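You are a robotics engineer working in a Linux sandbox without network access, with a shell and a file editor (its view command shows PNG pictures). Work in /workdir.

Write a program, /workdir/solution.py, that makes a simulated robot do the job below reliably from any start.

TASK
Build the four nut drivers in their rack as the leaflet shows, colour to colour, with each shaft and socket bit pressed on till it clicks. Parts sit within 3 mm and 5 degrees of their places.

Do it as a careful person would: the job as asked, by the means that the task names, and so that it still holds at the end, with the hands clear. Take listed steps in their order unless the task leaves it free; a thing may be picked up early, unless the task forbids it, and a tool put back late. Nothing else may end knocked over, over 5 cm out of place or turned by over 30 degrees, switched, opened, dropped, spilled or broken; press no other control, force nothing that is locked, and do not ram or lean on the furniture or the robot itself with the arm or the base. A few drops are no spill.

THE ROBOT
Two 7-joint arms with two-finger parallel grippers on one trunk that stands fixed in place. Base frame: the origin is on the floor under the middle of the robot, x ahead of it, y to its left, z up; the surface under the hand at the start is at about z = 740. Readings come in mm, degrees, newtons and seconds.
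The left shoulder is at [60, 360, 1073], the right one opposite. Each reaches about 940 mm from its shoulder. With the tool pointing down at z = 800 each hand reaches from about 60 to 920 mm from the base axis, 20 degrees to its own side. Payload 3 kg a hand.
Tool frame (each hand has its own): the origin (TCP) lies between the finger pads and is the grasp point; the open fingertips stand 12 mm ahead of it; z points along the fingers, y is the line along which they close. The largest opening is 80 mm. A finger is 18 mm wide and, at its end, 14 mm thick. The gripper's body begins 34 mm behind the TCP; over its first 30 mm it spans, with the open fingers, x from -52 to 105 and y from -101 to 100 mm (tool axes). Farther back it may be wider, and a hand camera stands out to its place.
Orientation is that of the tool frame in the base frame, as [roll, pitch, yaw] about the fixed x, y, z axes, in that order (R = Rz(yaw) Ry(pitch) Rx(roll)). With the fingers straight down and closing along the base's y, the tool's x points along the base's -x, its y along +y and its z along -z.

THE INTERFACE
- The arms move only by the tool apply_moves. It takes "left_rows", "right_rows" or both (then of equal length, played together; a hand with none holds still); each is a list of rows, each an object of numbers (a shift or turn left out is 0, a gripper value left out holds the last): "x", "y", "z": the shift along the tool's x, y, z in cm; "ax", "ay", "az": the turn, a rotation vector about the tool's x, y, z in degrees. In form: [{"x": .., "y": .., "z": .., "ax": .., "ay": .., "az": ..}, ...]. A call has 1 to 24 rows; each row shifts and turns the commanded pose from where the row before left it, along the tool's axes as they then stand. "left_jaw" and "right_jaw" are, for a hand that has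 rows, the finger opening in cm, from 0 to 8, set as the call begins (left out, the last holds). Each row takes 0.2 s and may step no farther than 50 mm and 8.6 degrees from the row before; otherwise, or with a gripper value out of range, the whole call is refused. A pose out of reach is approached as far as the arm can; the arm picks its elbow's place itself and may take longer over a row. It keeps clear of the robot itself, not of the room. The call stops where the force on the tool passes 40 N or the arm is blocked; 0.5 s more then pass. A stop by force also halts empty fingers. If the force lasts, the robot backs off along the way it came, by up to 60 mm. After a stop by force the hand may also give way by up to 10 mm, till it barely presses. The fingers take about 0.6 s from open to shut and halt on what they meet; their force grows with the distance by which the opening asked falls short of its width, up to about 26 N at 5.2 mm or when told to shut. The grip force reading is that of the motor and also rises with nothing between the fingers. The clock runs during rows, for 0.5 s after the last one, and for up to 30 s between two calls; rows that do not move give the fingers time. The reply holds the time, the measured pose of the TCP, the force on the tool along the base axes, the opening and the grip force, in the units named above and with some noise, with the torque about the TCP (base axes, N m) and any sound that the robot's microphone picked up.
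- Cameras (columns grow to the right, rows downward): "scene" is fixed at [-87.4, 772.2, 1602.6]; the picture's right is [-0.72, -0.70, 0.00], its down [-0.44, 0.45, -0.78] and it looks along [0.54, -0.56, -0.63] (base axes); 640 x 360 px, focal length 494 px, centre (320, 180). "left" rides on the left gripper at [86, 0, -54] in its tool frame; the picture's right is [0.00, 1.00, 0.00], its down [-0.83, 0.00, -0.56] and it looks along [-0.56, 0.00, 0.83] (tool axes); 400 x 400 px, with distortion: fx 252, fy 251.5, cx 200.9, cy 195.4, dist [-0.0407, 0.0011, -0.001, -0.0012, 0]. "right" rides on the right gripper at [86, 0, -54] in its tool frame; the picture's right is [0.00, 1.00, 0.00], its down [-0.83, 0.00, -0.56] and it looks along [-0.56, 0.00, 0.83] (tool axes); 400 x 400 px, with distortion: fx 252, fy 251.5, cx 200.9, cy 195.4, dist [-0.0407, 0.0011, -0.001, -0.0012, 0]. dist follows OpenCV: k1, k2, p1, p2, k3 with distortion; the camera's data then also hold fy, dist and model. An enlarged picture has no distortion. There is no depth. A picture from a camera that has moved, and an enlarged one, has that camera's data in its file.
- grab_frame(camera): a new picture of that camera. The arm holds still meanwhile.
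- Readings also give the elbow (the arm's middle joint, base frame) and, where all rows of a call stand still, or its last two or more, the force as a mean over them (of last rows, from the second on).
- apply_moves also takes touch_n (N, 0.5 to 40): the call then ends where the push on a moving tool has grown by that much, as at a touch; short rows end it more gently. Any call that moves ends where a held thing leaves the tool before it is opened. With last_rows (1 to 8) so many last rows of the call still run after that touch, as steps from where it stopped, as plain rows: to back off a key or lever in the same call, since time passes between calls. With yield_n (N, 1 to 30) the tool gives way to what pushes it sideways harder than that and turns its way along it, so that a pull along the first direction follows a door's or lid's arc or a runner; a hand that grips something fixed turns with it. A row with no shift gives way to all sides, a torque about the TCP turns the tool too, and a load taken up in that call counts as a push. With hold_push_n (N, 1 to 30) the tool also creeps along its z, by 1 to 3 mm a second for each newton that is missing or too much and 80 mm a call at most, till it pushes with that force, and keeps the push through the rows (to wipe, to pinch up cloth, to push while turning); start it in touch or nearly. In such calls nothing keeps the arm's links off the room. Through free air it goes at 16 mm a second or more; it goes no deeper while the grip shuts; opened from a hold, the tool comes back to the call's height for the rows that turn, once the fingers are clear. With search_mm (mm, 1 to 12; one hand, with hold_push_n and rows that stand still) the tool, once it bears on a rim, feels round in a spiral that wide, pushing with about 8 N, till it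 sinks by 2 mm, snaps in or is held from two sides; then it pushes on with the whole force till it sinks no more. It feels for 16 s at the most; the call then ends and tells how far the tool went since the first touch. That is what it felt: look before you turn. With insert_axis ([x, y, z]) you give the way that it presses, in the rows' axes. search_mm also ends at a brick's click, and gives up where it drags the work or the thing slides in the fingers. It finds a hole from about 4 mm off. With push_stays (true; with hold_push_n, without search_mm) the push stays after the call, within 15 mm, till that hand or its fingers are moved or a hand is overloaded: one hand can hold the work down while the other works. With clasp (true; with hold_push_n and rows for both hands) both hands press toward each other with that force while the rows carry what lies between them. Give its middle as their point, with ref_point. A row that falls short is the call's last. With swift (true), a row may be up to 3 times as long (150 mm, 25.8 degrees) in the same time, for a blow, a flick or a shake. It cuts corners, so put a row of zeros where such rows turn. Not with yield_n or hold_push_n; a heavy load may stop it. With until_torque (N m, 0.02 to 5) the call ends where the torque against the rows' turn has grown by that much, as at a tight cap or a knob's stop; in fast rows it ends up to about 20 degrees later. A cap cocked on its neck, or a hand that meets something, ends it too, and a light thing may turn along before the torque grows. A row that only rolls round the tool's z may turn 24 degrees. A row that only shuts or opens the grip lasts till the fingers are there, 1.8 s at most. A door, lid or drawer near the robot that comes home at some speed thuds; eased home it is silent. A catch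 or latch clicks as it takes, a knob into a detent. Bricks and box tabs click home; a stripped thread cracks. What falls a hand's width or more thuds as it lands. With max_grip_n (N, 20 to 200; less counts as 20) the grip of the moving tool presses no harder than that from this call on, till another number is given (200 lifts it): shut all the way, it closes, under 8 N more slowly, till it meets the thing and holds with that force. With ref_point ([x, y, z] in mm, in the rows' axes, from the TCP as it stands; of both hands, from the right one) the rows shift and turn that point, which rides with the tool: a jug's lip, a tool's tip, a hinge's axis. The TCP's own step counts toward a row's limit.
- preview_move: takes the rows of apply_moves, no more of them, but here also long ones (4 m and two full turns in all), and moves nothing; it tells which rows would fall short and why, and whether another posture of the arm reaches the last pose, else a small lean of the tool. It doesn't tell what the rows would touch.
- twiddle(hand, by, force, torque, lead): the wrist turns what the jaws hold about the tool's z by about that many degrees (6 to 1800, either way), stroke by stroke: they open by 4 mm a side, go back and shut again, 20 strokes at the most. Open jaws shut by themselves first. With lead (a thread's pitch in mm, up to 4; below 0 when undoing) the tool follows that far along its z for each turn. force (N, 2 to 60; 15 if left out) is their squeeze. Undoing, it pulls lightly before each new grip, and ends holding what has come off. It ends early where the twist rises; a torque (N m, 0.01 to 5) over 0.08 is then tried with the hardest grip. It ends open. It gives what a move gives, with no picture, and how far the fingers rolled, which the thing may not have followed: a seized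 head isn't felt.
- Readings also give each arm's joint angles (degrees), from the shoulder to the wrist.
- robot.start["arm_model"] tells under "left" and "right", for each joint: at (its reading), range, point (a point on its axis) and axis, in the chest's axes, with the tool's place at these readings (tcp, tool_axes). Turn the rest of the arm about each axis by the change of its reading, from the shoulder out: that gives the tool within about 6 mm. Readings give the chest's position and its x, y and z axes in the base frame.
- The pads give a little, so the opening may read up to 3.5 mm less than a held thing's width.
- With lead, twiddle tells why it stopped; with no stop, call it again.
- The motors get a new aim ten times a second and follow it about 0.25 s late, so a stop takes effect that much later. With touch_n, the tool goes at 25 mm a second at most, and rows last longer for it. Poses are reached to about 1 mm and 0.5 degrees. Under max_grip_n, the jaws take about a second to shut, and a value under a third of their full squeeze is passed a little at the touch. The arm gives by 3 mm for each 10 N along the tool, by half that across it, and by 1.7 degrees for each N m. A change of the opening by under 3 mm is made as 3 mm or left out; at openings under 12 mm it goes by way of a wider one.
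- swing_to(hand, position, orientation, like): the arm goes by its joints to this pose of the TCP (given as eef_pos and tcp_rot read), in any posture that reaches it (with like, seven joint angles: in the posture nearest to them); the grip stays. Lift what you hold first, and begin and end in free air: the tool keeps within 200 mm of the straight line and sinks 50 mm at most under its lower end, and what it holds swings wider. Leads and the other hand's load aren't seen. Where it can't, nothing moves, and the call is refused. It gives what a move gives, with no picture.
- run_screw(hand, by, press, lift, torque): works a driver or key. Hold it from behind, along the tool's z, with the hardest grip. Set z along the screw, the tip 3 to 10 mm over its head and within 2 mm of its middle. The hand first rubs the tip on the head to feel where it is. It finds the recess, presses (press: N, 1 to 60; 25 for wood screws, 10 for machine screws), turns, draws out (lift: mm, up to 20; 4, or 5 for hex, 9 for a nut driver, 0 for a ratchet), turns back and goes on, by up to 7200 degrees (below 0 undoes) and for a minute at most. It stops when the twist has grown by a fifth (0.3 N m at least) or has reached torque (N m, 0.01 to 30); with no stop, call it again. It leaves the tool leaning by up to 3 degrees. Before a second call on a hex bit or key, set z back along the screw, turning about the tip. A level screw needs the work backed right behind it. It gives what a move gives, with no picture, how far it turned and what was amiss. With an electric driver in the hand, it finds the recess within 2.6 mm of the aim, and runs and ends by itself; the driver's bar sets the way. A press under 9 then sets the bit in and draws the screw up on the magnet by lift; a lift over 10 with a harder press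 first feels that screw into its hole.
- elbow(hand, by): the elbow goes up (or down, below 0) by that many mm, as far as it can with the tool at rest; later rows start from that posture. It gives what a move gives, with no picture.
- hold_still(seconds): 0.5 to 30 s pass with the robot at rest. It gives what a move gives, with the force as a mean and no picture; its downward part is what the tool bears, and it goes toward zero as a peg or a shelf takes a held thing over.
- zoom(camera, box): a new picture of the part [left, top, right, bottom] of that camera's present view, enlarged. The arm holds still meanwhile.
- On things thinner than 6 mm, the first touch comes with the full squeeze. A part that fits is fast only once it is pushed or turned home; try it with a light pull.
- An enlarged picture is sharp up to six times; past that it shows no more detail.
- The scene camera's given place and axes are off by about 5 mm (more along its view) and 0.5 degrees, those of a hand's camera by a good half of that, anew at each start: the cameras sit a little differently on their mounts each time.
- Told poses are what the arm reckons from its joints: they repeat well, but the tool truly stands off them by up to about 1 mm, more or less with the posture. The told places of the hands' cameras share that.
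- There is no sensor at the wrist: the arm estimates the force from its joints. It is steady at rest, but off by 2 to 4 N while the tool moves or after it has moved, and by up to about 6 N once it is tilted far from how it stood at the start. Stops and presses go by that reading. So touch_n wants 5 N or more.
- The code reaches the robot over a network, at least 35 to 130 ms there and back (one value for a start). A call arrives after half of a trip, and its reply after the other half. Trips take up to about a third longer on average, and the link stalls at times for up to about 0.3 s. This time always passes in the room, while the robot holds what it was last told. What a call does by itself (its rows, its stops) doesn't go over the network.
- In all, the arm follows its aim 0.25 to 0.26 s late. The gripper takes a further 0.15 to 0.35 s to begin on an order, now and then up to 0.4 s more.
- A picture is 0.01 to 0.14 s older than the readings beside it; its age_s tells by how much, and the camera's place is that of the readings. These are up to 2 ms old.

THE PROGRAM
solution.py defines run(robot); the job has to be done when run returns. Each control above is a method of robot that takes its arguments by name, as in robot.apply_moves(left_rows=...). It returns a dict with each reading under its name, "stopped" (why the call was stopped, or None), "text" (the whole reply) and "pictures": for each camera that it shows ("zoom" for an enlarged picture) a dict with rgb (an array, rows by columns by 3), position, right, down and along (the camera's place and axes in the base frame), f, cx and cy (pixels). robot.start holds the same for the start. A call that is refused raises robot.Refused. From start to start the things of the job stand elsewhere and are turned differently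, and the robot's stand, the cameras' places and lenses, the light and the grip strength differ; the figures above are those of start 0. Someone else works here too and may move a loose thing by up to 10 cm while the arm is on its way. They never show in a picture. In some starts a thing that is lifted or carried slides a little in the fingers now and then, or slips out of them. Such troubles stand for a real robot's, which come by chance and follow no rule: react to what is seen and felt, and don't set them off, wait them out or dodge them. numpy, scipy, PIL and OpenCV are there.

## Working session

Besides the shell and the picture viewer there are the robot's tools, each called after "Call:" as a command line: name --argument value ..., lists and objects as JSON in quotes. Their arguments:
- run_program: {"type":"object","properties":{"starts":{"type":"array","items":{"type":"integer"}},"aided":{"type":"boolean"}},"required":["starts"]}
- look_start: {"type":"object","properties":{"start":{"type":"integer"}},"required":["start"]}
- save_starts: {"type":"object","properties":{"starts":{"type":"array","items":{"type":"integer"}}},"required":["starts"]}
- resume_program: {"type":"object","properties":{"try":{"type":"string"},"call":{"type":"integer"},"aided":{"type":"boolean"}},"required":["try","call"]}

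Start 0 reads:
t: 0.0
left_eef_pos: [510.5, 138.3, 1026.5]
left_tcp_rot: [-180.0, 0.0, -179.9]
left_contact_force: [0.0, 0.0, 0.0]
left_torque: [0.0, 0.0, 0.0]
left_width: 80.1
left_gripper_force: 0.1
left_joint angles: [20.8, -4.8, 5.4, 131.1, 0.6, 53.7, 25.8]
left_elbow: [108.9, 332.9, 1394.9]
right_eef_pos: [514.7, -247.4, 1069.4]
right_tcp_rot: [-180.0, 0.0, 180.0]
right_contact_force: [0.0, 0.0, 0.0]
right_torque: [0.0, 0.0, 0.0]
right_width: 80.1
right_gripper_force: 0.1
right_joint angles: [6.4, -13.4, 7.1, 133.7, 1.9, 59.7, 12.4]
right_elbow: [65.0, -348.9, 1399.0]
chest position: [0.0, -0.2, 1073.1]
chest axes: [[1.0, 0.0004, 0.0], [-0.0004, 1.0, 0.0], [0.0, 0.0, 1.0]]
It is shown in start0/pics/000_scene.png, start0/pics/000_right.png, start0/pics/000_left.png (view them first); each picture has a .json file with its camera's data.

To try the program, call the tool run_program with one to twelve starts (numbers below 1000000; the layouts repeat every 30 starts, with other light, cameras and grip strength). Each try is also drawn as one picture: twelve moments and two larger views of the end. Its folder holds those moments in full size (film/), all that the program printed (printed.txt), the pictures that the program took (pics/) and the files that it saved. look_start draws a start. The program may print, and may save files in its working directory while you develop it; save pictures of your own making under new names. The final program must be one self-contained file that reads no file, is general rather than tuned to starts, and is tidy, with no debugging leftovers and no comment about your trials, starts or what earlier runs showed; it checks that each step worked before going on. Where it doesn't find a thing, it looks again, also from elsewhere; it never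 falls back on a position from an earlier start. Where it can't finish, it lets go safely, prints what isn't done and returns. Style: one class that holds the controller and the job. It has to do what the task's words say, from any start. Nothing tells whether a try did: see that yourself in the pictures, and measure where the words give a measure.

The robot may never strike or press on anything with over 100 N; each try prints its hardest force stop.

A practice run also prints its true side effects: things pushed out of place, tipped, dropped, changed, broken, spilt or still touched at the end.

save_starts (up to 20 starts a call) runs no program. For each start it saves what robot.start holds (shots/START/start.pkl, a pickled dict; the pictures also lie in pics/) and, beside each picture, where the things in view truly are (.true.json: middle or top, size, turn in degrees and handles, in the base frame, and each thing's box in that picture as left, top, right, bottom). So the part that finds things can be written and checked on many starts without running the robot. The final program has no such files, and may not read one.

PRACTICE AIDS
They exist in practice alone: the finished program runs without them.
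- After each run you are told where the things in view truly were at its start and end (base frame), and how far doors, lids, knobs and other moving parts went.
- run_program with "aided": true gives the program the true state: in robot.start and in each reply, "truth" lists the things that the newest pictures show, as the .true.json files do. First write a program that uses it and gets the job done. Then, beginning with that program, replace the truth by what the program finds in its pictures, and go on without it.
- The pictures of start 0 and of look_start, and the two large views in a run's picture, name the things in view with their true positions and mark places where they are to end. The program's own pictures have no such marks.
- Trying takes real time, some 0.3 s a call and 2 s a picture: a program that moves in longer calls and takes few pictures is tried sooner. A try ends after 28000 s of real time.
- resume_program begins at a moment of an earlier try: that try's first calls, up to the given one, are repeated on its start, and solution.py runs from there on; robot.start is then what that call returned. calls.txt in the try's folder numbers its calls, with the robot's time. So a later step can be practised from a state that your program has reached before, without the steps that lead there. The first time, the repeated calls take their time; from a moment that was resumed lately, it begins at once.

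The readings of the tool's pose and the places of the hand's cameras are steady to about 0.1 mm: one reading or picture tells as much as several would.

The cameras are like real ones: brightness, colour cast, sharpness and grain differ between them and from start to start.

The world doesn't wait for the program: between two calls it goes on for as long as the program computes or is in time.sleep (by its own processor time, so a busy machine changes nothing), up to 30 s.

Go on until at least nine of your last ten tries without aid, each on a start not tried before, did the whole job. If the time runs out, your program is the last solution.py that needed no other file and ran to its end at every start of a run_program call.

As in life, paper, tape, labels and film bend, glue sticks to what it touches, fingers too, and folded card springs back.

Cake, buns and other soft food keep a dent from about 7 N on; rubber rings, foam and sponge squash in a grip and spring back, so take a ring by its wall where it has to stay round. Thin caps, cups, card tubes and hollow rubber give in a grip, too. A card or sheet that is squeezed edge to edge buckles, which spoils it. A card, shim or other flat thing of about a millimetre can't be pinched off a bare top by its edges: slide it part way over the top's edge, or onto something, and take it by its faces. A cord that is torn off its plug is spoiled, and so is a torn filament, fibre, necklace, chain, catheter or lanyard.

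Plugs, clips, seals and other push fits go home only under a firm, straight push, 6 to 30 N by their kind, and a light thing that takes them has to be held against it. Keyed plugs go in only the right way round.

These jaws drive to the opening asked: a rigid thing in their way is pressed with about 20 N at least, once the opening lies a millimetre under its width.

```bash
cd /workdir; ls -laR . | head -50; cat start0/pics/*.json; nproc; free -g; python3 -c "import cv2, scipy, numpy; print(cv2.__version__, scipy.__version__, numpy.__version__)"
```

```text
.:
total 16
drwxr-xr-x  4 agent agent 4096 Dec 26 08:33 .
drwxr-xr-x 22 root  root  4096 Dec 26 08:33 ..
drwxr-xr-x  2 agent agent 4096 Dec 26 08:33 pics
drwxr-xr-x  3 agent agent 4096 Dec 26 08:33 start0

./pics:
total 8
drwxr-xr-x 2 agent agent 4096 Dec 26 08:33 .
drwxr-xr-x 4 agent agent 4096 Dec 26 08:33 ..

./start0:
total 12
drwxr-xr-x 3 agent agent 4096 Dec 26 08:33 .
drwxr-xr-x 4 agent agent 4096 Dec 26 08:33 ..
drwxr-xr-x 2 agent agent 4096 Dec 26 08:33 pics

./start0/pics:
total 856
drwxr-xr-x 2 agent agent   4096 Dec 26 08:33 .
drwxr-xr-x 3 agent agent   4096 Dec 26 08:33 ..
-rw-r--r-- 1 agent agent    274 Jan  1  1970 000_left.json
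-rw-r--r-- 1 agent agent 233632 Jan  1  1970 000_left.png
-rw-r--r-- 1 agent agent    275 Jan  1  1970 000_right.json
-rw-r--r-- 1 agent agent 218490 Jan  1  1970 000_right.png
-rw-r--r-- 1 agent agent    196 Jan  1  1970 000_scene.json
-rw-r--r-- 1 agent agent 396494 Jan  1  1970 000_scene.png
{"position": [424.4, 137.7, 1080.9], "right": [0.0003, 1.0, -0.0003], "down": [0.8275, -0.0001, 0.5614], "along": [0.5614, -0.0005, -0.8275], "f": 252.0, "cx": 200.9, "cy": 195.4, "fy": 251.5, "dist": [-0.0407, 0.0011, -0.001, -0.0012, 0], "model": "radial", "age_s": 0.086}{"position": [429.1, -246.8, 1123.1], "right": [0.0012, 1.0, -0.0001], "down": [0.8275, -0.0009, 0.5614], "along": [0.5614, -0.0007, -0.8275], "f": 252.0, "cx": 200.9, "cy": 195.4, "fy": 251.5, "dist": [-0.0407, 0.0011, -0.001, -0.0012, 0], "model": "radial", "age_s": 0.083}{"position": [-87.4, 772.2, 1602.6], "right": [-0.7154, -0.6987, 0.0], "down": [-0.4388, 0.4493, -0.7782], "along": [0.5438, -0.5567, -0.628], "f": 494.5, "cx": 320.0, "cy": 180.0, "age_s": 0.086}2
               total        used        free      shared  buff/cache   available
Mem:               3           0           3           0           0           3
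Swap:              0           0           0
4.12.0 1.16.1 2.3.5
```

View /workdir/start0/pics/000_scene.png

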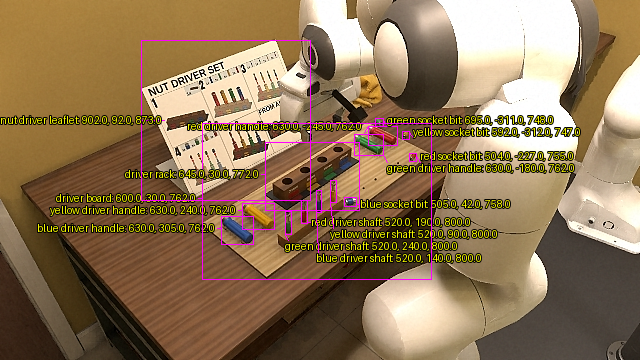

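View /workdir/start0/pics/000_right.png

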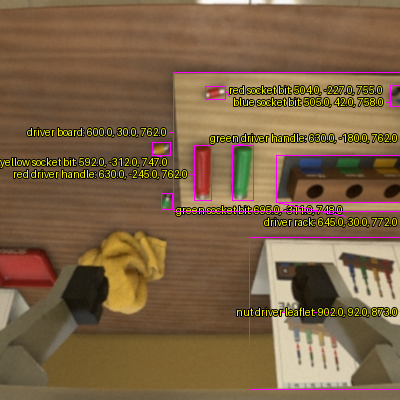

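View /workdir/start0/pics/000_left.png

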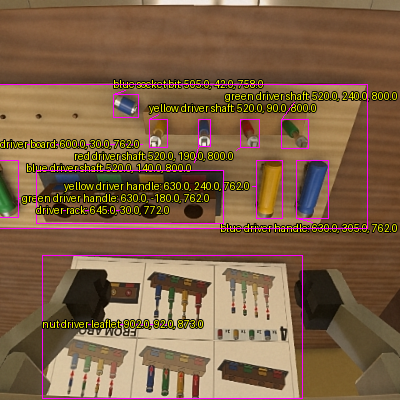

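Call:
save_starts --starts '[0,1,2,3,4,5,6,7,8,9,10,11,12,13,14,15,16,17,18,19]'

```text
shots/0: start.pkl, pics/000_scene.true.json, pics/000_right.true.json, pics/000_left.true.json
shots/1: start.pkl, pics/000_scene.true.json, pics/000_right.true.json, pics/000_left.true.json
shots/2: start.pkl, pics/000_scene.true.json, pics/000_right.true.json, pics/000_left.true.json
shots/3: start.pkl, pics/000_scene.true.json, pics/000_right.true.json, pics/000_left.true.json
shots/4: start.pkl, pics/000_scene.true.json, pics/000_right.true.json, pics/000_left.true.json
shots/5: start.pkl, pics/000_scene.true.json, pics/000_right.true.json, pics/000_left.true.json
shots/6: start.pkl, pics/000_scene.true.json, pics/000_right.true.json, pics/000_left.true.json
shots/7: start.pkl, pics/000_scene.true.json, pics/000_right.true.json, pics/000_left.true.json
shots/8: start.pkl, pics/000_scene.true.json, pics/000_right.true.json, pics/000_left.true.json
shots/9: start.pkl, pics/000_scene.true.json, pics/000_right.true.json, pics/000_left.true.json
shots/10: start.pkl, pics/000_scene.true.json, pics/000_right.true.json, pics/000_left.true.json
shots/11: start.pkl, pics/000_scene.true.json, pics/000_right.true.json, pics/000_left.true.json
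shots/12: start.pkl, pics/000_scene.true.json, pics/000_right.true.json, pics/000_left.true.json
shots/13: start.pkl, pics/000_scene.true.json, pics/000_right.true.json, pics/000_left.true.json
shots/14: start.pkl, pics/000_scene.true.json, pics/000_right.true.json, pics/000_left.true.json
shots/15: start.pkl, pics/000_scene.true.json, pics/000_right.true.json, pics/000_left.true.json
shots/16: start.pkl, pics/000_scene.true.json, pics/000_right.true.json, pics/000_left.true.json
shots/17: start.pkl, pics/000_scene.true.json, pics/000_right.true.json, pics/000_left.true.json
shots/18: start.pkl, pics/000_scene.true.json, pics/000_right.true.json, pics/000_left.true.json
shots/19: start.pkl, pics/000_scene.true.json, pics/000_right.true.json, pics/000_left.true.json
```

Call:
look_start --start 1

```text
t: 0.0
left_eef_pos: [570.9, 287.8, 1076.0]
left_tcp_rot: [179.9, 0.0, -180.0]
left_contact_force: [0.0, 0.0, 0.0]
left_torque: [0.0, 0.0, 0.0]
left_width: 79.9
left_gripper_force: 0.0
left_joint angles: [5.4, -5.5, 2.6, 124.3, 0.2, 61.3, 7.9]
left_elbow: [110.8, 351.0, 1394.8]
right_eef_pos: [560.0, -95.9, 1023.7]
right_tcp_rot: [-180.0, 0.0, -180.0]
right_contact_force: [0.0, 0.0, 0.0]
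right_torque: [0.0, 0.0, 0.0]
right_width: 79.9
right_gripper_force: 0.1
right_joint angles: [7.6, 6.1, 20.7, 118.6, -2.6, 55.7, 29.7]
right_elbow: [165.9, -316.0, 1379.0]
chest position: [-0.2, -0.0, 1073.1]
chest axes: [[1.0, 0.0004, 0.0], [-0.0004, 1.0, 0.0], [0.0, 0.0, 1.0]]
pictures: runs/002_start1/pics/000_scene.png, runs/002_start1/pics/000_right.png, runs/002_start1/pics/000_left.png
```

```bash
cd /workdir; ls -R shots/0; cat shots/0/pics/000_scene.true.json; echo; python3 -c "
import pickle
d=pickle.load(open('shots/0/start.pkl','rb'))
for k,v in d.items():
    if k=='pictures':
        for c,p in v.items(): print(c,{a:(b if a!='rgb' else b.shape) for a,b in p.items()})
    else: print(k,v)
"
```

```text
shots/0:
pics
start.pkl

shots/0/pics:
000_left.json
000_left.png
000_left.true.json
000_right.json
000_right.png
000_right.true.json
000_scene.json
000_scene.png
000_scene.true.json
{"time_s": 0.0, "things": [{"name": "red driver handle", "centre": [630.0, -245.0, 762.0], "size": [26.0, 26.0, 92.0], "yaw": -90.0, "tilt": 90, "foot_top_z": [746.0, 777.0], "box": [368, 126, 397, 145]}, {"name": "yellow driver handle", "centre": [630.0, 240.0, 762.0], "size": [26.0, 26.0, 92.0], "yaw": -90.0, "tilt": 90, "foot_top_z": [746.0, 777.0], "box": [242, 203, 274, 229]}, {"name": "green driver handle", "centre": [630.0, -180.0, 762.0], "size": [26.0, 26.0, 92.0], "yaw": -90.0, "tilt": 90, "foot_top_z": [746.0, 777.0], "box": [354, 134, 383, 155]}, {"name": "blue driver handle", "centre": [630.0, 305.0, 762.0], "size": [26.0, 26.0, 92.0], "yaw": -90.0, "tilt": 90, "foot_top_z": [746.0, 777.0], "box": [221, 216, 253, 244]}, {"name": "red driver shaft", "centre": [520.0, 190.0, 800.0], "size": [12.0, 12.0, 96.0], "yaw": -90.0, "tilt": 0, "foot_top_z": [752.0, 848.0], "box":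 [301, 200, 307, 223]}, {"name": "red socket bit", "centre": [504.0, -227.0, 755.0], "size": [12.0, 12.0, 25.0], "yaw": 94.0, "tilt": 90, "foot_top_z": [749.0, 761.0], "box": [409, 153, 416, 161]}, {"name": "yellow driver shaft", "centre": [520.0, 90.0, 800.0], "size": [12.0, 12.0, 96.0], "yaw": -90.0, "tilt": 0, "foot_top_z": [752.0, 848.0], "box": [330, 180, 336, 202]}, {"name": "yellow socket bit", "centre": [592.0, -312.0, 747.0], "size": [14.0, 14.0, 25.0], "yaw": 107.0, "tilt": 90, "foot_top_z": [740.0, 754.0], "box": [402, 131, 409, 139]}, {"name": "green driver shaft", "centre": [520.0, 240.0, 800.0], "size": [12.0, 12.0, 96.0], "yaw": -90.0, "tilt": 0, "foot_top_z": [752.0, 848.0], "box": [285, 211, 291, 234]}, {"name": "green socket bit", "centre": [695.0, -311.0, 748.0], "size": [16.0, 16.0, 25.0], "yaw": 158.0, "tilt": 90, "foot_top_z": [740.0, 756.0], "box": [375, 118, 383, 126]}, {"name": "blue driver shaft", "centre": [520.0, 140.0, 800.0], "size": [12.0, 12.0, 96.0], "yaw": -90.0, "tilt": 0, "foot_top_z": [752.0, 848.0], "box": [316, 190, 321, 212]}, {"name": "blue socket bit", "centre": [505.0, 42.0, 758.0], "size": [18.0, 18.0, 25.0], "yaw": -104.0, "tilt": 90, "foot_top_z": [749.0, 767.0], "box": [344, 197, 356, 206]}, {"name": "driver board", "centre": [600.0, 30.0, 762.0], "size": [630.0, 240.0, 44.0], "yaw": -90.0, "tilt": 0, "foot_top_z": [740.0, 784.0], "box": [202, 123, 431, 279]}, {"name": "driver rack", "centre": [645.0, 30.0, 772.0], "size": [280.0, 84.0, 46.0], "yaw": -90.0, "tilt": 0, "foot_top_z": [749.0, 795.0], "box": [265, 142, 359, 210]}, {"name": "nut driver leaflet", "centre": [902.0, 92.0, 873.0], "size": [420.0, 193.0, 265.0], "yaw": -93.0, "tilt": 0, "foot_top_z": [740.0, 1005.0], "box": [141, 40, 310, 200]}]}
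stopped None
text t: 0.0
left_eef_pos: [510.5, 138.3, 1026.5]
left_tcp_rot: [-180.0, 0.0, -179.9]
left_contact_force: [0.0, 0.0, 0.0]
left_torque: [0.0, 0.0, 0.0]
left_width: 80.1
left_gripper_force: 0.1
left_joint angles: [20.8, -4.8, 5.4, 131.1, 0.6, 53.7, 25.8]
left_elbow: [108.9, 332.9, 1394.9]
right_eef_pos: [514.7, -247.4, 1069.4]
right_tcp_rot: [-180.0, 0.0, 180.0]
right_contact_force: [0.0, 0.0, 0.0]
right_torque: [0.0, 0.0, 0.0]
right_width: 80.1
right_gripper_force: 0.1
right_joint angles: [6.4, -13.4, 7.1, 133.7, 1.9, 59.7, 12.4]
right_elbow: [65.0, -348.9, 1399.0]
chest position: [0.0, -0.2, 1073.1]
chest axes: [[1.0, 0.0004, 0.0], [-0.0004, 1.0, 0.0], [0.0, 0.0, 1.0]]
t 0.0
left_eef_pos [510.5, 138.3, 1026.5]
left_tcp_rot [-180.0, 0.0, -179.9]
left_contact_force [0.0, 0.0, 0.0]
left_torque [0.0, 0.0, 0.0]
left_width 80.1
left_gripper_force 0.1
left_joint angles [20.8, -4.8, 5.4, 131.1, 0.6, 53.7, 25.8]
left_elbow [108.9, 332.9, 1394.9]
right_eef_pos [514.7, -247.4, 1069.4]
right_tcp_rot [-180.0, 0.0, 180.0]
right_contact_force [0.0, 0.0, 0.0]
right_torque [0.0, 0.0, 0.0]
right_width 80.1
right_gripper_force 0.1
right_joint angles [6.4, -13.4, 7.1, 133.7, 1.9, 59.7, 12.4]
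right_elbow [65.0, -348.9, 1399.0]
chest position [0.0, -0.2, 1073.1]
chest axes [[1.0, 0.0004, 0.0], [-0.0004, 1.0, 0.0], [0.0, 0.0, 1.0]]
scene {'position': array([ -87.4,  772.2, 1602.6]), 'right': array([-0.7154, -0.6987,  0.    ]), 'down': array([-0.4388,  0.4493, -0.7782]), 'along': array([ 0.5438, -0.5567, -0.628 ]), 'f': 494.5, 'cx': 320.0, 'cy': 180.0, 'age_s': 0.086, 'rgb': (360, 640, 3)}
right {'position': array([ 429.1, -246.8, 1123.1]), 'right': array([ 1.2e-03,  1.0e+00, -1.0e-04]), 'down': array([ 0.8275, -0.0009,  0.5614]), 'along': array([ 5.614e-01, -7.000e-04, -8.275e-01]), 'f': 252.0, 'cx': 200.9, 'cy': 195.4, 'fy': 251.5, 'dist': array([-0.0407,  0.0011, -0.001 , -0.0012,  0.    ]), 'model': 'radial', 'age_s': 0.083, 'rgb': (400, 400, 3)}
left {'position': array([ 424.4,  137.7, 1080.9]), 'right': array([ 3.e-04,  1.e+00, -3.e-04]), 'down': array([ 8.275e-01, -1.000e-04,  5.614e-01]), 'along': array([ 5.614e-01, -5.000e-04, -8.275e-01]), 'f': 252.0, 'cx': 200.9, 'cy': 195.4, 'fy': 251.5, 'dist': array([-0.0407,  0.0011, -0.001 , -0.0012,  0.    ]), 'model': 'radial', 'age_s': 0.086, 'rgb': (400, 400, 3)}
arm_model {'left': {'at': [20.78, -4.76, 5.37, 131.07, 0.57, 53.69, 25.83], 'range': [[-164.0, 164.0], [-99.0, 99.0], [-164.0, 164.0], [6.0, 174.0], [-164.0, 164.0], [-33.0, 179.0], [-209.0, 119.0]], 'point': [[60.0, 360.0, 0.0], [60.0, 360.0, 0.0], [35.5, 369.3, 314.9], [109.3, 333.0, 321.7], [431.4, 176.4, 160.7], [431.4, 176.4, 160.7], [510.6, 138.1, 53.6]], 'axis': [[0.0, 0.0, -1.0], [0.3548, 0.9349, 0.0], [0.0776, -0.0294, -0.9966], [0.4404, 0.8978, 0.0078], [-0.7253, 0.3507, 0.5925], [0.4352, 0.9004, -0.0002], [0.0005, 0.0, 1.0]], 'slides': [False, False, False, False, False, False, False], 'tcp': [510.6, 138.1, -46.4], 'tool_axes': [[-1.0, -0.0007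, 0.0005], [-0.0007, 1.0, 0.0], [-0.0005, 0.0, -1.0]]}, 'right': {'at': [6.41, -13.44, 7.12, 133.69, 1.92, 59.67, 12.36], 'range': [[-164.0, 164.0], [-99.0, 99.0], [-164.0, 164.0], [6.0, 174.0], [-164.0, 164.0], [-33.0, 179.0], [-209.0, 119.0]], 'point': [[60.0, -360.0, 0.0], [60.0, -360.0, 0.0], [-13.0, -368.2, 307.3], [65.0, -349.1, 326.4], [428.8, -266.5, 203.6], [428.8, -266.5, 203.6], [514.8, -247.7, 96.6]], 'axis': [[0.0, 0.0, 1.0], [-0.1116, 0.9938, 0.0], [-0.231, -0.0259, 0.9726], [-0.2305, 0.9726, -0.0288], [0.8431, 0.1849, -0.505], [-0.2141, 0.9768, 0.0001], [-0.0002, 0.0001, -1.0]], 'slides': [False, False, False, False, False, False, False], 'tcp': [514.7, -247.7, -3.4], 'tool_axes': [[-1.0, 0.0, 0.0002], [0.0, 1.0, 0.0001], [-0.0002, 0.0001, -1.0]]}}
```

View /workdir/runs/002_start1/pics/000_scene.png

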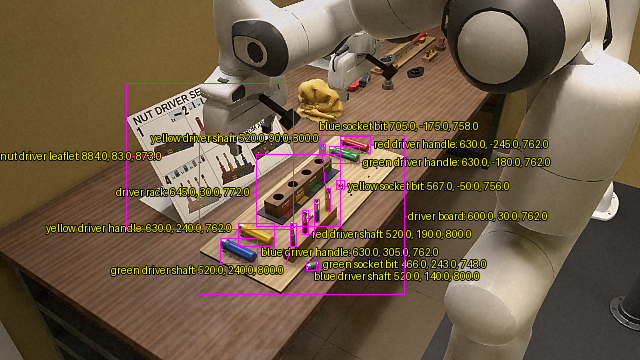

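Call:
save_starts --starts '[20,21,22,23,24,25,26,27,28,29,30,31]'

```text
shots/20: start.pkl, pics/000_scene.true.json, pics/000_right.true.json, pics/000_left.true.json
shots/21: start.pkl, pics/000_scene.true.json, pics/000_right.true.json, pics/000_left.true.json
shots/22: start.pkl, pics/000_scene.true.json, pics/000_right.true.json, pics/000_left.true.json
shots/23: start.pkl, pics/000_scene.true.json, pics/000_right.true.json, pics/000_left.true.json
shots/24: start.pkl, pics/000_scene.true.json, pics/000_right.true.json, pics/000_left.true.json
shots/25: start.pkl, pics/000_scene.true.json, pics/000_right.true.json, pics/000_left.true.json
shots/26: start.pkl, pics/000_scene.true.json, pics/000_right.true.json, pics/000_left.true.json
shots/27: start.pkl, pics/000_scene.true.json, pics/000_right.true.json, pics/000_left.true.json
shots/28: start.pkl, pics/000_scene.true.json, pics/000_right.true.json, pics/000_left.true.json
shots/29: start.pkl, pics/000_scene.true.json, pics/000_right.true.json, pics/000_left.true.json
shots/30: start.pkl, pics/000_scene.true.json, pics/000_right.true.json, pics/000_left.true.json
shots/31: start.pkl, pics/000_scene.true.json, pics/000_right.true.json, pics/000_left.true.json
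```

```bash
cd /workdir; cat > dump.py <<'E'
import json,glob,pickle,sys
for s in range(0,32):
    T={}
    for c in ('scene','left','right'):
        for t in json.load(open(f'shots/{s}/pics/000_{c}.true.json'))['things']: T[t['name']]=t
    d=pickle.load(open(f'shots/{s}/start.pkl','rb'))
    print('==',s,d['left_eef_pos'],d['right_eef_pos'],d['chest position'],d['pictures']['scene']['position'])
    o=[]
    for n in sorted(T):
        t=T[n]
        o.append(f"{n.replace('driver ','').replace('socket ','')}:{[int(x) for x in t['centre']]} y{t['yaw']:.0f} t{t['tilt']}")
    print('  '+'; '.join(o))
E
python3 dump.py
```

```text
== 0 [510.5, 138.3, 1026.5] [514.7, -247.4, 1069.4] [0.0, -0.2, 1073.1] [ -87.4  772.2 1602.6]
  blue handle:[630, 305, 762] y-90 t90; blue shaft:[520, 140, 800] y-90 t0; blue bit:[505, 42, 758] y-104 t90; board:[600, 30, 762] y-90 t0; rack:[645, 30, 772] y-90 t0; green handle:[630, -180, 762] y-90 t90; green shaft:[520, 240, 800] y-90 t0; green bit:[695, -311, 748] y158 t90; nut leaflet:[902, 92, 873] y-93 t0; red handle:[630, -245, 762] y-90 t90; red shaft:[520, 190, 800] y-90 t0; red bit:[504, -227, 755] y94 t90; yellow handle:[630, 240, 762] y-90 t90; yellow shaft:[520, 90, 800] y-90 t0; yellow bit:[592, -312, 747] y107 t90
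== 1 [570.9, 287.8, 1076.0] [560.0, -95.9, 1023.7] [-0.2, -0.0, 1073.1] [  18.4  903.4 1567.6]
  blue handle:[630, 305, 762] y-90 t90; blue shaft:[520, 140, 800] y-90 t0; blue bit:[705, -175, 758] y-51 t90; board:[600, 30, 762] y-90 t0; rack:[645, 30, 772] y-90 t0; green handle:[630, -180, 762] y-90 t90; green shaft:[520, 240, 800] y-90 t0; green bit:[466, 243, 748] y105 t90; nut leaflet:[884, 83, 873] y-95 t0; red handle:[630, -245, 762] y-90 t90; red shaft:[520, 190, 800] y-90 t0; red bit:[556, 118, 755] y-76 t90; yellow handle:[630, 240, 762] y-90 t90; yellow shaft:[520, 90, 800] y-90 t0; yellow bit:[567, -50, 756] y138 t90
== 2 [551.6, 415.8, 1061.8] [529.4, -151.0, 1043.9] [-0.0, -0.1, 1072.9] [  267.  -1000.5  1524.1]Traceback (most recent call last):
  File "/workdir/dump.py", line 11, in <module>
    o.append(f"{n.replace('driver ','').replace('socket ','')}:{[int(x) for x in t['centre']]} y{t['yaw']:.0f} t{t['tilt']}")
                                                                                                 ~^^^^^^^
KeyError: 'yaw'
```

```bash
cd /workdir; cat > dump.py <<'E'
import json,glob,pickle,sys
for s in range(0,32):
    T={}
    for c in ('scene','left','right'):
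        for t in json.load(open(f'shots/{s}/pics/000_{c}.true.json'))['things']: T[t['name']]=t
    d=pickle.load(open(f'shots/{s}/start.pkl','rb'))
    o=[]
    for n in sorted(T):
        t=T[n]
        o.append(f"{n[0]}{n.split()[-1][:2]}:{','.join(str(int(x)) for x in t['centre'])}" + (f" y{t.get('yaw','-')} t{t.get('tilt')}" if ('bit' in n or 'board' in n or 'leaf' in n) else ''))
    print(s,'; '.join(o))
E
python3 dump.py
```

```text
0 bha:630,305,762; bsh:520,140,800; bbi:505,42,758 y-104.0 t90; dbo:600,30,762 y-90.0 t0; dra:645,30,772; gha:630,-180,762; gsh:520,240,800; gbi:695,-311,748 y158.0 t90; nle:902,92,873 y-93.0 t0; rha:630,-245,762; rsh:520,190,800; rbi:504,-227,755 y94.0 t90; yha:630,240,762; ysh:520,90,800; ybi:592,-312,747 y107.0 t90
1 bha:630,305,762; bsh:520,140,800; bbi:705,-175,758 y-51.0 t90; dbo:600,30,762 y-90.0 t0; dra:645,30,772; gha:630,-180,762; gsh:520,240,800; gbi:466,243,748 y105.0 t90; nle:884,83,873 y-95.0 t0; rha:630,-245,762; rsh:520,190,800; rbi:556,118,755 y-76.0 t90; yha:630,240,762; ysh:520,90,800; ybi:567,-50,756 y138.0 t90
2 bha:480,305,762; bsh:370,140,800; bbi:411,189,758 y30.0 t90; dbo:450,30,762 y-90.0 t0; dra:495,30,772; gha:480,-180,762; gsh:370,240,800; gbi:300,163,748 y-59.0 t90; nle:753,95,873 y-77.0 t0; rha:480,-245,762; rsh:370,190,800; rbi:445,201,755 y-30.0 t90; yha:480,240,762; ysh:370,90,800; ybi:560,32,756 y116.0 t90; yt-:723,-420,772
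3 bha:530,205,762; bsh:420,40,800; bbi:363,-135,749 y106.0 t90; dbo:500,-70,762 y-90.0 t0; dra:545,-70,772; gha:530,-280,762; gsh:420,140,800; gbi:470,-131,757 y-23.0 t90; nle:746,-61,873 y-87.0 t0; rha:530,-345,762; rsh:420,90,800; rbi:343,-7,746 y-158.0 t90; yha:530,140,762; ysh:420,-10,800; ybi:398,-309,756 y23.0 t90; yt-:773,-521,772
4 bha:480,305,762; bsh:370,140,800; bbi:373,54,758 y168.0 t90; dbo:450,30,762 y-90.0 t0; dra:495,30,772; gha:480,-180,762; gsh:370,240,800; gbi:373,-212,757 y68.0 t90; nle:758,90,873 y-75.0 t0; rha:480,-245,762; rsh:370,190,800; rbi:540,198,755 y5.0 t90; yha:480,240,762; ysh:370,90,800; ybi:347,-249,756 y13.0 t90; yt-:723,-420,772
5 bha:580,155,762; bsh:470,-10,800; bbi:447,-350,758 y23.0 t90; dbo:550,-120,762 y-90.0 t0; dra:595,-120,772; gha:580,-330,762; gsh:470,90,800; gbi:436,-194,757 y92.0 t90; rha:580,-395,762; rsh:470,40,800; rbi:394,-172,746 y-147.0 t90; yha:580,90,762; ysh:470,-60,800; ybi:495,-447,751 y-90.0 t67
6 bha:530,255,762; bsh:420,90,800; bbi:453,-99,758 y-104.0 t90; dbo:500,-20,762 y-90.0 t0; dra:545,-20,772; gha:530,-230,762; gsh:420,190,800; gbi:365,117,748 y159.0 t90; nle:811,-21,873 y-92.0 t0; rha:530,-295,762; rsh:420,140,800; rbi:618,96,755 y-74.0 t90; yha:530,190,762; ysh:420,40,800; ybi:555,-347,751 y-88.0 t113; yt-:773,-470,772
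7 bha:530,305,762; bsh:420,140,800; bbi:539,-304,749 y-53.0 t90; dbo:500,30,762 y-90.0 t0; dra:545,30,772; gha:530,-180,762; gsh:420,240,800; gbi:684,-246,748 y-9.0 t90; nle:795,164,873 y-72.0 t0; rha:530,-245,762; rsh:420,190,800; rbi:390,-136,755 y-4.0 t90; yha:530,240,762; ysh:420,90,800; ybi:335,114,747 y144.0 t90; yt-:773,-421,772
8 bha:480,205,762; bsh:370,40,800; bbi:275,-202,749 y-30.0 t90; dbo:450,-70,762 y-90.0 t0; dra:495,-70,772; gha:480,-280,762; gsh:370,140,800; gbi:376,-201,757 y-24.0 t90; nle:696,26,873 y-91.0 t0; rha:480,-345,762; rsh:370,90,800; rbi:417,-96,755 y-71.0 t90; yha:480,140,762; ysh:370,-10,800; ybi:557,-297,756 y-155.0 t90
9 bha:630,155,762; bsh:520,-10,800; bbi:775,-408,749 y-163.0 t90; dbo:600,-120,762 y-90.0 t0; dra:645,-120,772; gha:630,-330,762; gsh:520,90,800; gbi:452,-2,748 y137.0 t90; rha:630,-395,762; rsh:520,40,800; rbi:581,-232,755 y-136.0 t90; yha:630,90,762; ysh:520,-60,800; ybi:711,-386,756 y127.0 t90
10 bha:580,255,762; bsh:470,90,800; bbi:468,-252,758 y32.0 t90; dbo:550,-20,762 y-90.0 t0; dra:595,-20,772; gha:580,-230,762; gsh:470,190,800; gbi:489,-219,757 y88.0 t90; nle:842,76,873 y-79.0 t0; rha:580,-295,762; rsh:470,140,800; rbi:419,-34,751 y179.0 t115; yha:580,190,762; ysh:470,40,800; ybi:659,-160,756 y14.0 t90
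11 bha:480,205,762; bsh:370,40,800; bbi:404,88,758 y6.0 t90; dbo:450,-70,762 y-90.0 t0; dra:495,-70,772; gha:480,-280,762; gsh:370,140,800; gbi:362,-74,757 y-25.0 t90; nle:726,35,873 y-96.0 t0; rha:480,-345,762; rsh:370,90,800; rbi:567,-120,755 y33.0 t90; yha:480,140,762; ysh:370,-10,800; ybi:340,38,756 y-155.0 t90; yt-:723,-521,772
12 bha:630,255,762; bsh:520,90,800; bbi:547,-100,758 y55.0 t90; dbo:600,-20,762 y-90.0 t0; dra:645,-20,772; gha:630,-230,762; gsh:520,190,800; gbi:533,-136,757 y-58.0 t90; rha:630,-295,762; rsh:520,140,800; rbi:715,-5,755 y103.0 t90; yha:630,190,762; ysh:520,40,800; ybi:550,-179,756 y152.0 t90
13 bha:580,205,762; bsh:470,40,800; bbi:485,-91,758 y175.0 t90; dbo:550,-70,762 y-90.0 t0; dra:595,-70,772; gha:580,-280,762; gsh:470,140,800; gbi:488,-303,757 y11.0 t90; nle:823,-77,873 y-93.0 t0; rha:580,-345,762; rsh:470,90,800; rbi:462,-374,755 y-11.0 t90; yha:580,140,762; ysh:470,-10,800; ybi:713,-71,747 y39.0 t90
14 bha:480,305,762; bsh:370,140,800; bbi:350,-210,758 y73.0 t90; dbo:450,30,762 y-90.0 t0; dra:495,30,772; gha:480,-180,762; gsh:370,240,800; gbi:499,-140,757 y68.0 t90; nle:737,28,873 y-77.0 t0; rha:480,-245,762; rsh:370,190,800; rbi:293,269,746 y165.0 t90; yha:480,240,762; ysh:370,90,800; ybi:338,-126,756 y173.0 t90
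15 bha:480,255,762; bsh:370,90,800; bbi:504,-381,749 y-108.0 t90; dbo:450,-20,762 y-90.0 t0; dra:495,-20,772; gha:480,-230,762; gsh:370,190,800; gbi:580,-183,752 y-17.0 t115; nle:738,89,873 y-79.0 t0; rha:480,-295,762; rsh:370,140,800; rbi:296,110,746 y53.0 t90; yha:480,190,762; ysh:370,40,800; ybi:312,-179,747 y-99.0 t90; yt-:723,-471,772
16 bha:630,355,762; bsh:520,190,800; bbi:455,-190,749 y104.0 t90; dbo:600,80,762 y-90.0 t0; dra:645,80,772; gha:630,-130,762; gsh:520,290,800; gbi:446,303,748 y56.0 t90; rha:630,-195,762; rsh:520,240,800; rbi:757,128,746 y-173.0 t90; yha:630,290,762; ysh:520,140,800; ybi:556,-142,756 y36.0 t90
17 bha:630,205,762; bsh:520,40,800; bbi:731,-10,754 y3.0 t117; dbo:600,-70,762 y-90.0 t0; dra:645,-70,772; gha:630,-280,762; gsh:520,140,800; gbi:572,-158,757 y-82.0 t90; rha:630,-345,762; rsh:520,90,800; rbi:501,-238,755 y-120.0 t90; yha:630,140,762; ysh:520,-10,800; ybi:578,-113,756 y-7.0 t90
18 bha:530,255,762; bsh:420,90,800; bbi:430,-320,758 y23.0 t90; dbo:500,-20,762 y-90.0 t0; dra:545,-20,772; gha:530,-230,762; gsh:420,190,800; gbi:461,-77,757 y-63.0 t90; nle:765,17,873 y-82.0 t0; rha:530,-295,762; rsh:420,140,800; rbi:654,-393,746 y123.0 t90; yha:530,190,762; ysh:420,40,800; ybi:526,-356,747 y-20.0 t90
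19 bha:530,155,762; bsh:420,-10,800; bbi:612,-100,758 y143.0 t90; dbo:500,-120,762 y-90.0 t0; dra:545,-120,772; gha:530,-330,762; gsh:420,90,800; gbi:614,37,757 y-164.0 t90; nle:820,-92,873 y-86.0 t0; rha:530,-395,762; rsh:420,40,800; rbi:418,-91,755 y161.0 t90; yha:530,90,762; ysh:420,-60,800; ybi:371,-242,752 y-168.0 t116; yt-:773,-570,772
20 bha:530,155,762; bsh:420,-10,800; bbi:366,-277,749 y175.0 t90; dbo:500,-120,762 y-90.0 t0; dra:545,-120,772; gha:530,-330,762; gsh:420,90,800; gbi:343,20,748 y81.0 t90; nle:770,-26,873 y-85.0 t0; rha:530,-395,762; rsh:420,40,800; rbi:551,-486,746 y-172.0 t90; yha:530,90,762; ysh:420,-60,800; ybi:389,-14,756 y76.0 t90
21 bha:480,205,762; bsh:370,40,800; bbi:461,-234,758 y168.0 t90; dbo:450,-70,762 y-90.0 t0; dra:495,-70,772; gha:480,-280,762; gsh:370,140,800; gbi:410,-32,757 y-87.0 t90; nle:703,58,873 y-92.0 t0; rha:480,-345,762; rsh:370,90,800; rbi:289,73,746 y151.0 t90; yha:480,140,762; ysh:370,-10,800; ybi:290,-160,747 y48.0 t90; yt-:723,-520,772
22 bha:580,155,762; bsh:470,-10,800; bbi:419,-206,754 y180.0 t64; dbo:550,-120,762 y-90.0 t0; dra:595,-120,772; gha:580,-330,762; gsh:470,90,800; gbi:447,-361,757 y-113.0 t90; rha:580,-395,762; rsh:470,40,800; rbi:503,-410,755 y-70.0 t90; yha:580,90,762; ysh:470,-60,800; ybi:398,-123,747 y65.0 t90
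23 bha:480,205,762; bsh:370,40,800; bbi:290,-70,749 y-136.0 t90; dbo:450,-70,762 y-90.0 t0; dra:495,-70,772; gha:480,-280,762; gsh:370,140,800; gbi:445,-406,748 y-62.0 t90; rha:480,-345,762; rsh:370,90,800; rbi:347,-375,755 y-23.0 t90; yha:480,140,762; ysh:370,-10,800; ybi:504,-394,752 y-78.0 t63
24 bha:480,355,762; bsh:370,190,800; bbi:344,81,758 y-72.0 t90; dbo:450,80,762 y-90.0 t0; dra:495,80,772; gha:480,-130,762; gsh:370,290,800; gbi:338,280,757 y55.0 t90; nle:764,115,873 y-90.0 t0; rha:480,-195,762; rsh:370,240,800; rbi:484,-243,752 y-89.0 t120; yha:480,290,762; ysh:370,140,800; ybi:566,-80,756 y10.0 t90
25 bha:530,255,762; bsh:420,90,800; bbi:367,107,749 y165.0 t90; dbo:500,-20,762 y-90.0 t0; dra:545,-20,772; gha:530,-230,762; gsh:420,190,800; gbi:437,-185,757 y-47.0 t90; nle:820,8,873 y-86.0 t0; rha:530,-295,762; rsh:420,140,800; rbi:514,141,755 y-164.0 t90; yha:530,190,762; ysh:420,40,800; ybi:328,-232,747 y-145.0 t90
26 bha:580,305,762; bsh:470,140,800; bbi:498,-295,749 y2.0 t90; dbo:550,30,762 y-90.0 t0; dra:595,30,772; gha:580,-180,762; gsh:470,240,800; gbi:411,157,752 y-179.0 t180; nle:801,65,873 y-89.0 t0; rha:580,-245,762; rsh:470,190,800; rbi:395,-77,746 y-19.0 t90; yha:580,240,762; ysh:470,90,800; ybi:412,84,747 y-68.0 t90
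27 bha:580,255,762; bsh:470,90,800; bbi:519,59,758 y101.0 t90; dbo:550,-20,762 y-90.0 t0; dra:595,-20,772; gha:580,-230,762; gsh:470,190,800; gbi:683,-57,748 y5.0 t90; nle:858,-17,873 y-97.0 t0; rha:580,-295,762; rsh:470,140,800; rbi:455,-379,746 y-121.0 t90; yha:580,190,762; ysh:470,40,800; ybi:604,-379,747 y106.0 t90
28 bha:480,305,762; bsh:370,140,800; bbi:610,-291,749 y136.0 t90; dra:495,30,772; gha:480,-180,762; gsh:370,240,800; gbi:401,-52,757 y-19.0 t90; nle:771,31,873 y-100.0 t0; rha:480,-245,762; rsh:370,190,800; rbi:536,-336,746 y-57.0 t90; yha:480,240,762; ysh:370,90,800; ybi:398,-303,747 y46.0 t90; yt-:723,-420,772
29 bha:530,255,762; bsh:420,90,800; bbi:673,-226,749 y160.0 t90; dbo:500,-20,762 y-90.0 t0; dra:545,-20,772; gha:530,-230,762; gsh:420,190,800; gbi:393,151,757 y2.0 t90; nle:817,5,873 y-104.0 t0; rha:530,-295,762; rsh:420,140,800; rbi:330,-113,746 y179.0 t90; yha:530,190,762; ysh:420,40,800; ybi:369,42,747 y178.0 t90; yt-:773,-470,772
30 bha:630,305,762; bsh:520,140,800; bbi:505,42,758 y-104.0 t90; dbo:600,30,762 y-90.0 t0; dra:645,30,772; gha:630,-180,762; gsh:520,240,800; gbi:695,-311,748 y158.0 t90; rha:630,-245,762; rsh:520,190,800; rbi:504,-227,755 y94.0 t90; yha:630,240,762; ysh:520,90,800; ybi:592,-312,747 y107.0 t90; yt-:873,-420,772
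31 bha:630,305,762; bsh:520,140,800; bbi:705,-175,758 y-51.0 t90; dbo:600,30,762 y-90.0 t0; dra:645,30,772; gha:630,-180,762; gsh:520,240,800; gbi:466,243,748 y105.0 t90; nle:884,83,873 y-95.0 t0; rha:630,-245,762; rsh:520,190,800; rbi:556,118,755 y-76.0 t90; yha:630,240,762; ysh:520,90,800; ybi:567,-50,756 y138.0 t90; yt-:873,-421,772
```

```bash
cd /workdir; cat > solution.py <<'E'
import numpy as np
from PIL import Image
def run(robot):
    def z(cam, box, name):
        r = robot.zoom(camera=cam, box=box)
        p = r['pictures']['zoom']
        print(name, {k:(v if k!='rgb' else v.shape) for k,v in p.items()}, r['t'] if 't' in r else None)
        print(r['text'])
        Image.fromarray(p['rgb']).save(name+'.png')
    z('scene',[130,30,320,210],'z_leaf')
    z('left',[40,250,310,400],'z_leaf2')
    z('left',[130,250,230,350],'z_leaf3')
    z('scene',[200,110,440,290],'z_board')
    z('left',[100,80,340,230],'z_left')
    z('right',[140,70,400,220],'z_right')
E
```

```text
(no output)
```

Call:
run_program --starts '[0]'

```text
start 0: the program ran to its end; ended at 1 s after 6 calls; force stops 0; side effects: none; picture: runs/004_start0/film.png
truly, at the start (base frame, mm): red driver handle middle [630.0, -245.0, 762.0], turned -90.0 degrees; yellow driver handle middle [630.0, 240.0, 762.0], turned -90.0 degrees; green driver handle middle [630.0, -180.0, 762.0], turned -90.0 degrees; blue driver handle middle [630.0, 305.0, 762.0], turned -90.0 degrees; red driver shaft middle [520.0, 190.0, 800.0], turned -90.0 degrees; red socket bit middle [504.0, -227.0, 755.0], turned 94.0 degrees; yellow driver shaft middle [520.0, 90.0, 800.0], turned -90.0 degrees; yellow socket bit middle [592.0, -312.0, 747.0], turned 107.0 degrees; green driver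 shaft middle [520.0, 240.0, 800.0], turned -90.0 degrees; green socket bit middle [695.0, -311.0, 748.0], turned 158.0 degrees; blue driver shaft middle [520.0, 140.0, 800.0], turned -90.0 degrees; blue socket bit middle [505.0, 42.0, 758.0], turned -104.0 degrees; driver board middle [600.0, 30.0, 762.0], turned -90.0 degrees; driver rack middle [645.0, 30.0, 772.0], turned -90.0 degrees; nut driver leaflet middle [902.0, 92.0, 873.0], turned -93.0 degrees
truly, at the end (base frame, mm): red driver handle middle [630.0, -245.0, 762.0], turned -90.0 degrees; yellow driver handle middle [630.0, 240.0, 762.0], turned -90.0 degrees; green driver handle middle [630.0, -180.0, 762.0], turned -90.0 degrees; blue driver handle middle [630.0, 305.0, 762.0], turned -90.0 degrees; red driver shaft middle [520.0, 190.0, 800.0], turned -90.0 degrees; red socket bit middle [504.0, -227.0, 755.0], turned 94.0 degrees; yellow driver shaft middle [520.0, 90.0, 800.0], turned -90.0 degrees; yellow socket bit middle [592.0, -312.0, 747.0], turned 107.0 degrees; green driver shaft middle [520.0, 240.0, 800.0], turned -90.0 degrees; green socket bit middle [695.0, -311.0, 748.0], turned 158.0 degrees; blue driver shaft middle [520.0, 140.0, 800.0], turned -90.0 degrees; blue socket bit middle [505.0, 42.0, 758.0], turned -104.0 degrees; driver board middle [600.0, 30.0, 762.0], turned -90.0 degrees; driver rack middle [645.0, 30.0, 772.0], turned -90.0 degrees; nut driver leaflet middle [902.0, 92.0, 873.0], turned -93.0 degrees
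z_leaf {'position': array([ -87.4,  772.2, 1602.6]), 'right': array([-0.7154, -0.6987,  0.    ]), 'down': array([-0.4388,  0.4493, -0.7782]), 'along': array([ 0.5438, -0.5567, -0.628 ]), 'f': 989.1, 'cx': 510.0, 'cy': 300.0, 'age_s': 0.093, 'rgb': (360, 640, 3)} None
2.00 times; it has an f, cx and cy of its own
z_leaf2 {'position': array([ 424.4,  137.4, 1080.8]), 'right': array([ 7.e-04,  1.e+00, -2.e-04]), 'down': array([ 8.274e-01, -5.000e-04,  5.615e-01]), 'along': array([ 5.615e-01, -6.000e-04, -8.274e-01]), 'f': 357.3, 'cx': 238.5, 'cy': 86.3, 'age_s': 0.085, 'rgb': (400, 400, 3)} None
1.42 times; it has an f, cx and cy of its own
z_leaf3 {'position': array([ 424.4,  137.5, 1080.8]), 'right': array([ 8.e-04,  1.e+00, -2.e-04]), 'down': array([ 8.275e-01, -5.000e-04,  5.614e-01]), 'along': array([ 5.614e-01, -7.000e-04, -8.275e-01]), 'f': 976.0, 'cx': 281.9, 'cy': -212.5, 'age_s': 0.091, 'rgb': (400, 400, 3)} None
3.87 times; it has an f, cx and cy of its own
z_board {'position': array([ -87.4,  772.2, 1602.6]), 'right': array([-0.7154, -0.6987,  0.    ]), 'down': array([-0.4388,  0.4493, -0.7782]), 'along': array([ 0.5438, -0.5567, -0.628 ]), 'f': 989.1, 'cx': 320.0, 'cy': 140.0, 'age_s': 0.098, 'rgb': (360, 640, 3)} None
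2.00 times; it has an f, cx and cy of its own
z_left {'position': array([ 424.4,  137.5, 1080.8]), 'right': array([ 7.e-04,  1.e+00, -3.e-04]), 'down': array([ 8.275e-01, -5.000e-04,  5.614e-01]), 'along': array([ 5.614e-01, -7.000e-04, -8.275e-01]), 'f': 412.3, 'cx': 167.0, 'cy': 267.6, 'age_s': 0.09, 'rgb': (400, 400, 3)} None
1.64 times; it has an f, cx and cy of its own
z_right {'position': array([ 429. , -247. , 1123.1]), 'right': array([ 1.6e-03,  1.0e+00, -1.0e-04]), 'down': array([ 0.8275, -0.0012,  0.5615]), 'along': array([ 0.5615, -0.001 , -0.8275]), 'f': 375.1, 'cx': 91.4, 'cy': 277.9, 'age_s': 0.093, 'rgb': (400, 400, 3)} None
1.49 times; it has an f, cx and cy of its own
```

```bash
cd /workdir; ls -R runs/004_start0; cat runs/004_start0/calls.txt; cat > mont.py <<'E'
import sys
from PIL import Image
out=sys.argv[1]; cols=int(sys.argv[2]); sc=float(sys.argv[3]); fs=sys.argv[4:]
ims=[Image.open(f).convert('RGB') for f in fs]
ims=[i.resize((int(i.width*sc),int(i.height*sc)),Image.LANCZOS) for i in ims]
w=max(i.width for i in ims);h=max(i.height for i in ims)
rows=(len(ims)+cols-1)//cols
M=Image.new('RGB',(w*cols,h*rows))
for k,i in enumerate(ims): M.paste(i,((k%cols)*w,(k//cols)*h))
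M.save(out)
E
cd runs/004_start0; python3 ../../mont.py /tmp/m.png 2 1.4 z_leaf.png z_board.png z_leaf2.png z_left.png
```

```text
runs/004_start0:
calls.txt
film
film.png
pics
printed.txt
solution.py
z_board.png
z_leaf.png
z_leaf2.png
z_leaf3.png
z_left.png
z_right.png

runs/004_start0/film:
00_0s.png
01_0s.png
02_0s.png
03_0s.png
04_0s.png
05_0s.png
06_1s.png
07_1s.png
08_1s.png
09_1s.png
10_1s.png
11_1s.png

runs/004_start0/pics:
000_left.json
000_left.png
000_right.json
000_right.png
000_scene.json
000_scene.png
001_zoom.json
001_zoom.png
002_zoom.json
002_zoom.png
003_zoom.json
003_zoom.png
004_zoom.json
004_zoom.png
005_zoom.json
005_zoom.png
006_zoom.json
006_zoom.png
1 0.0 s zoom
2 0.2 s zoom
3 0.3 s zoom
4 0.5 s zoom
5 0.6 s zoom
6 0.8 s zoom
```

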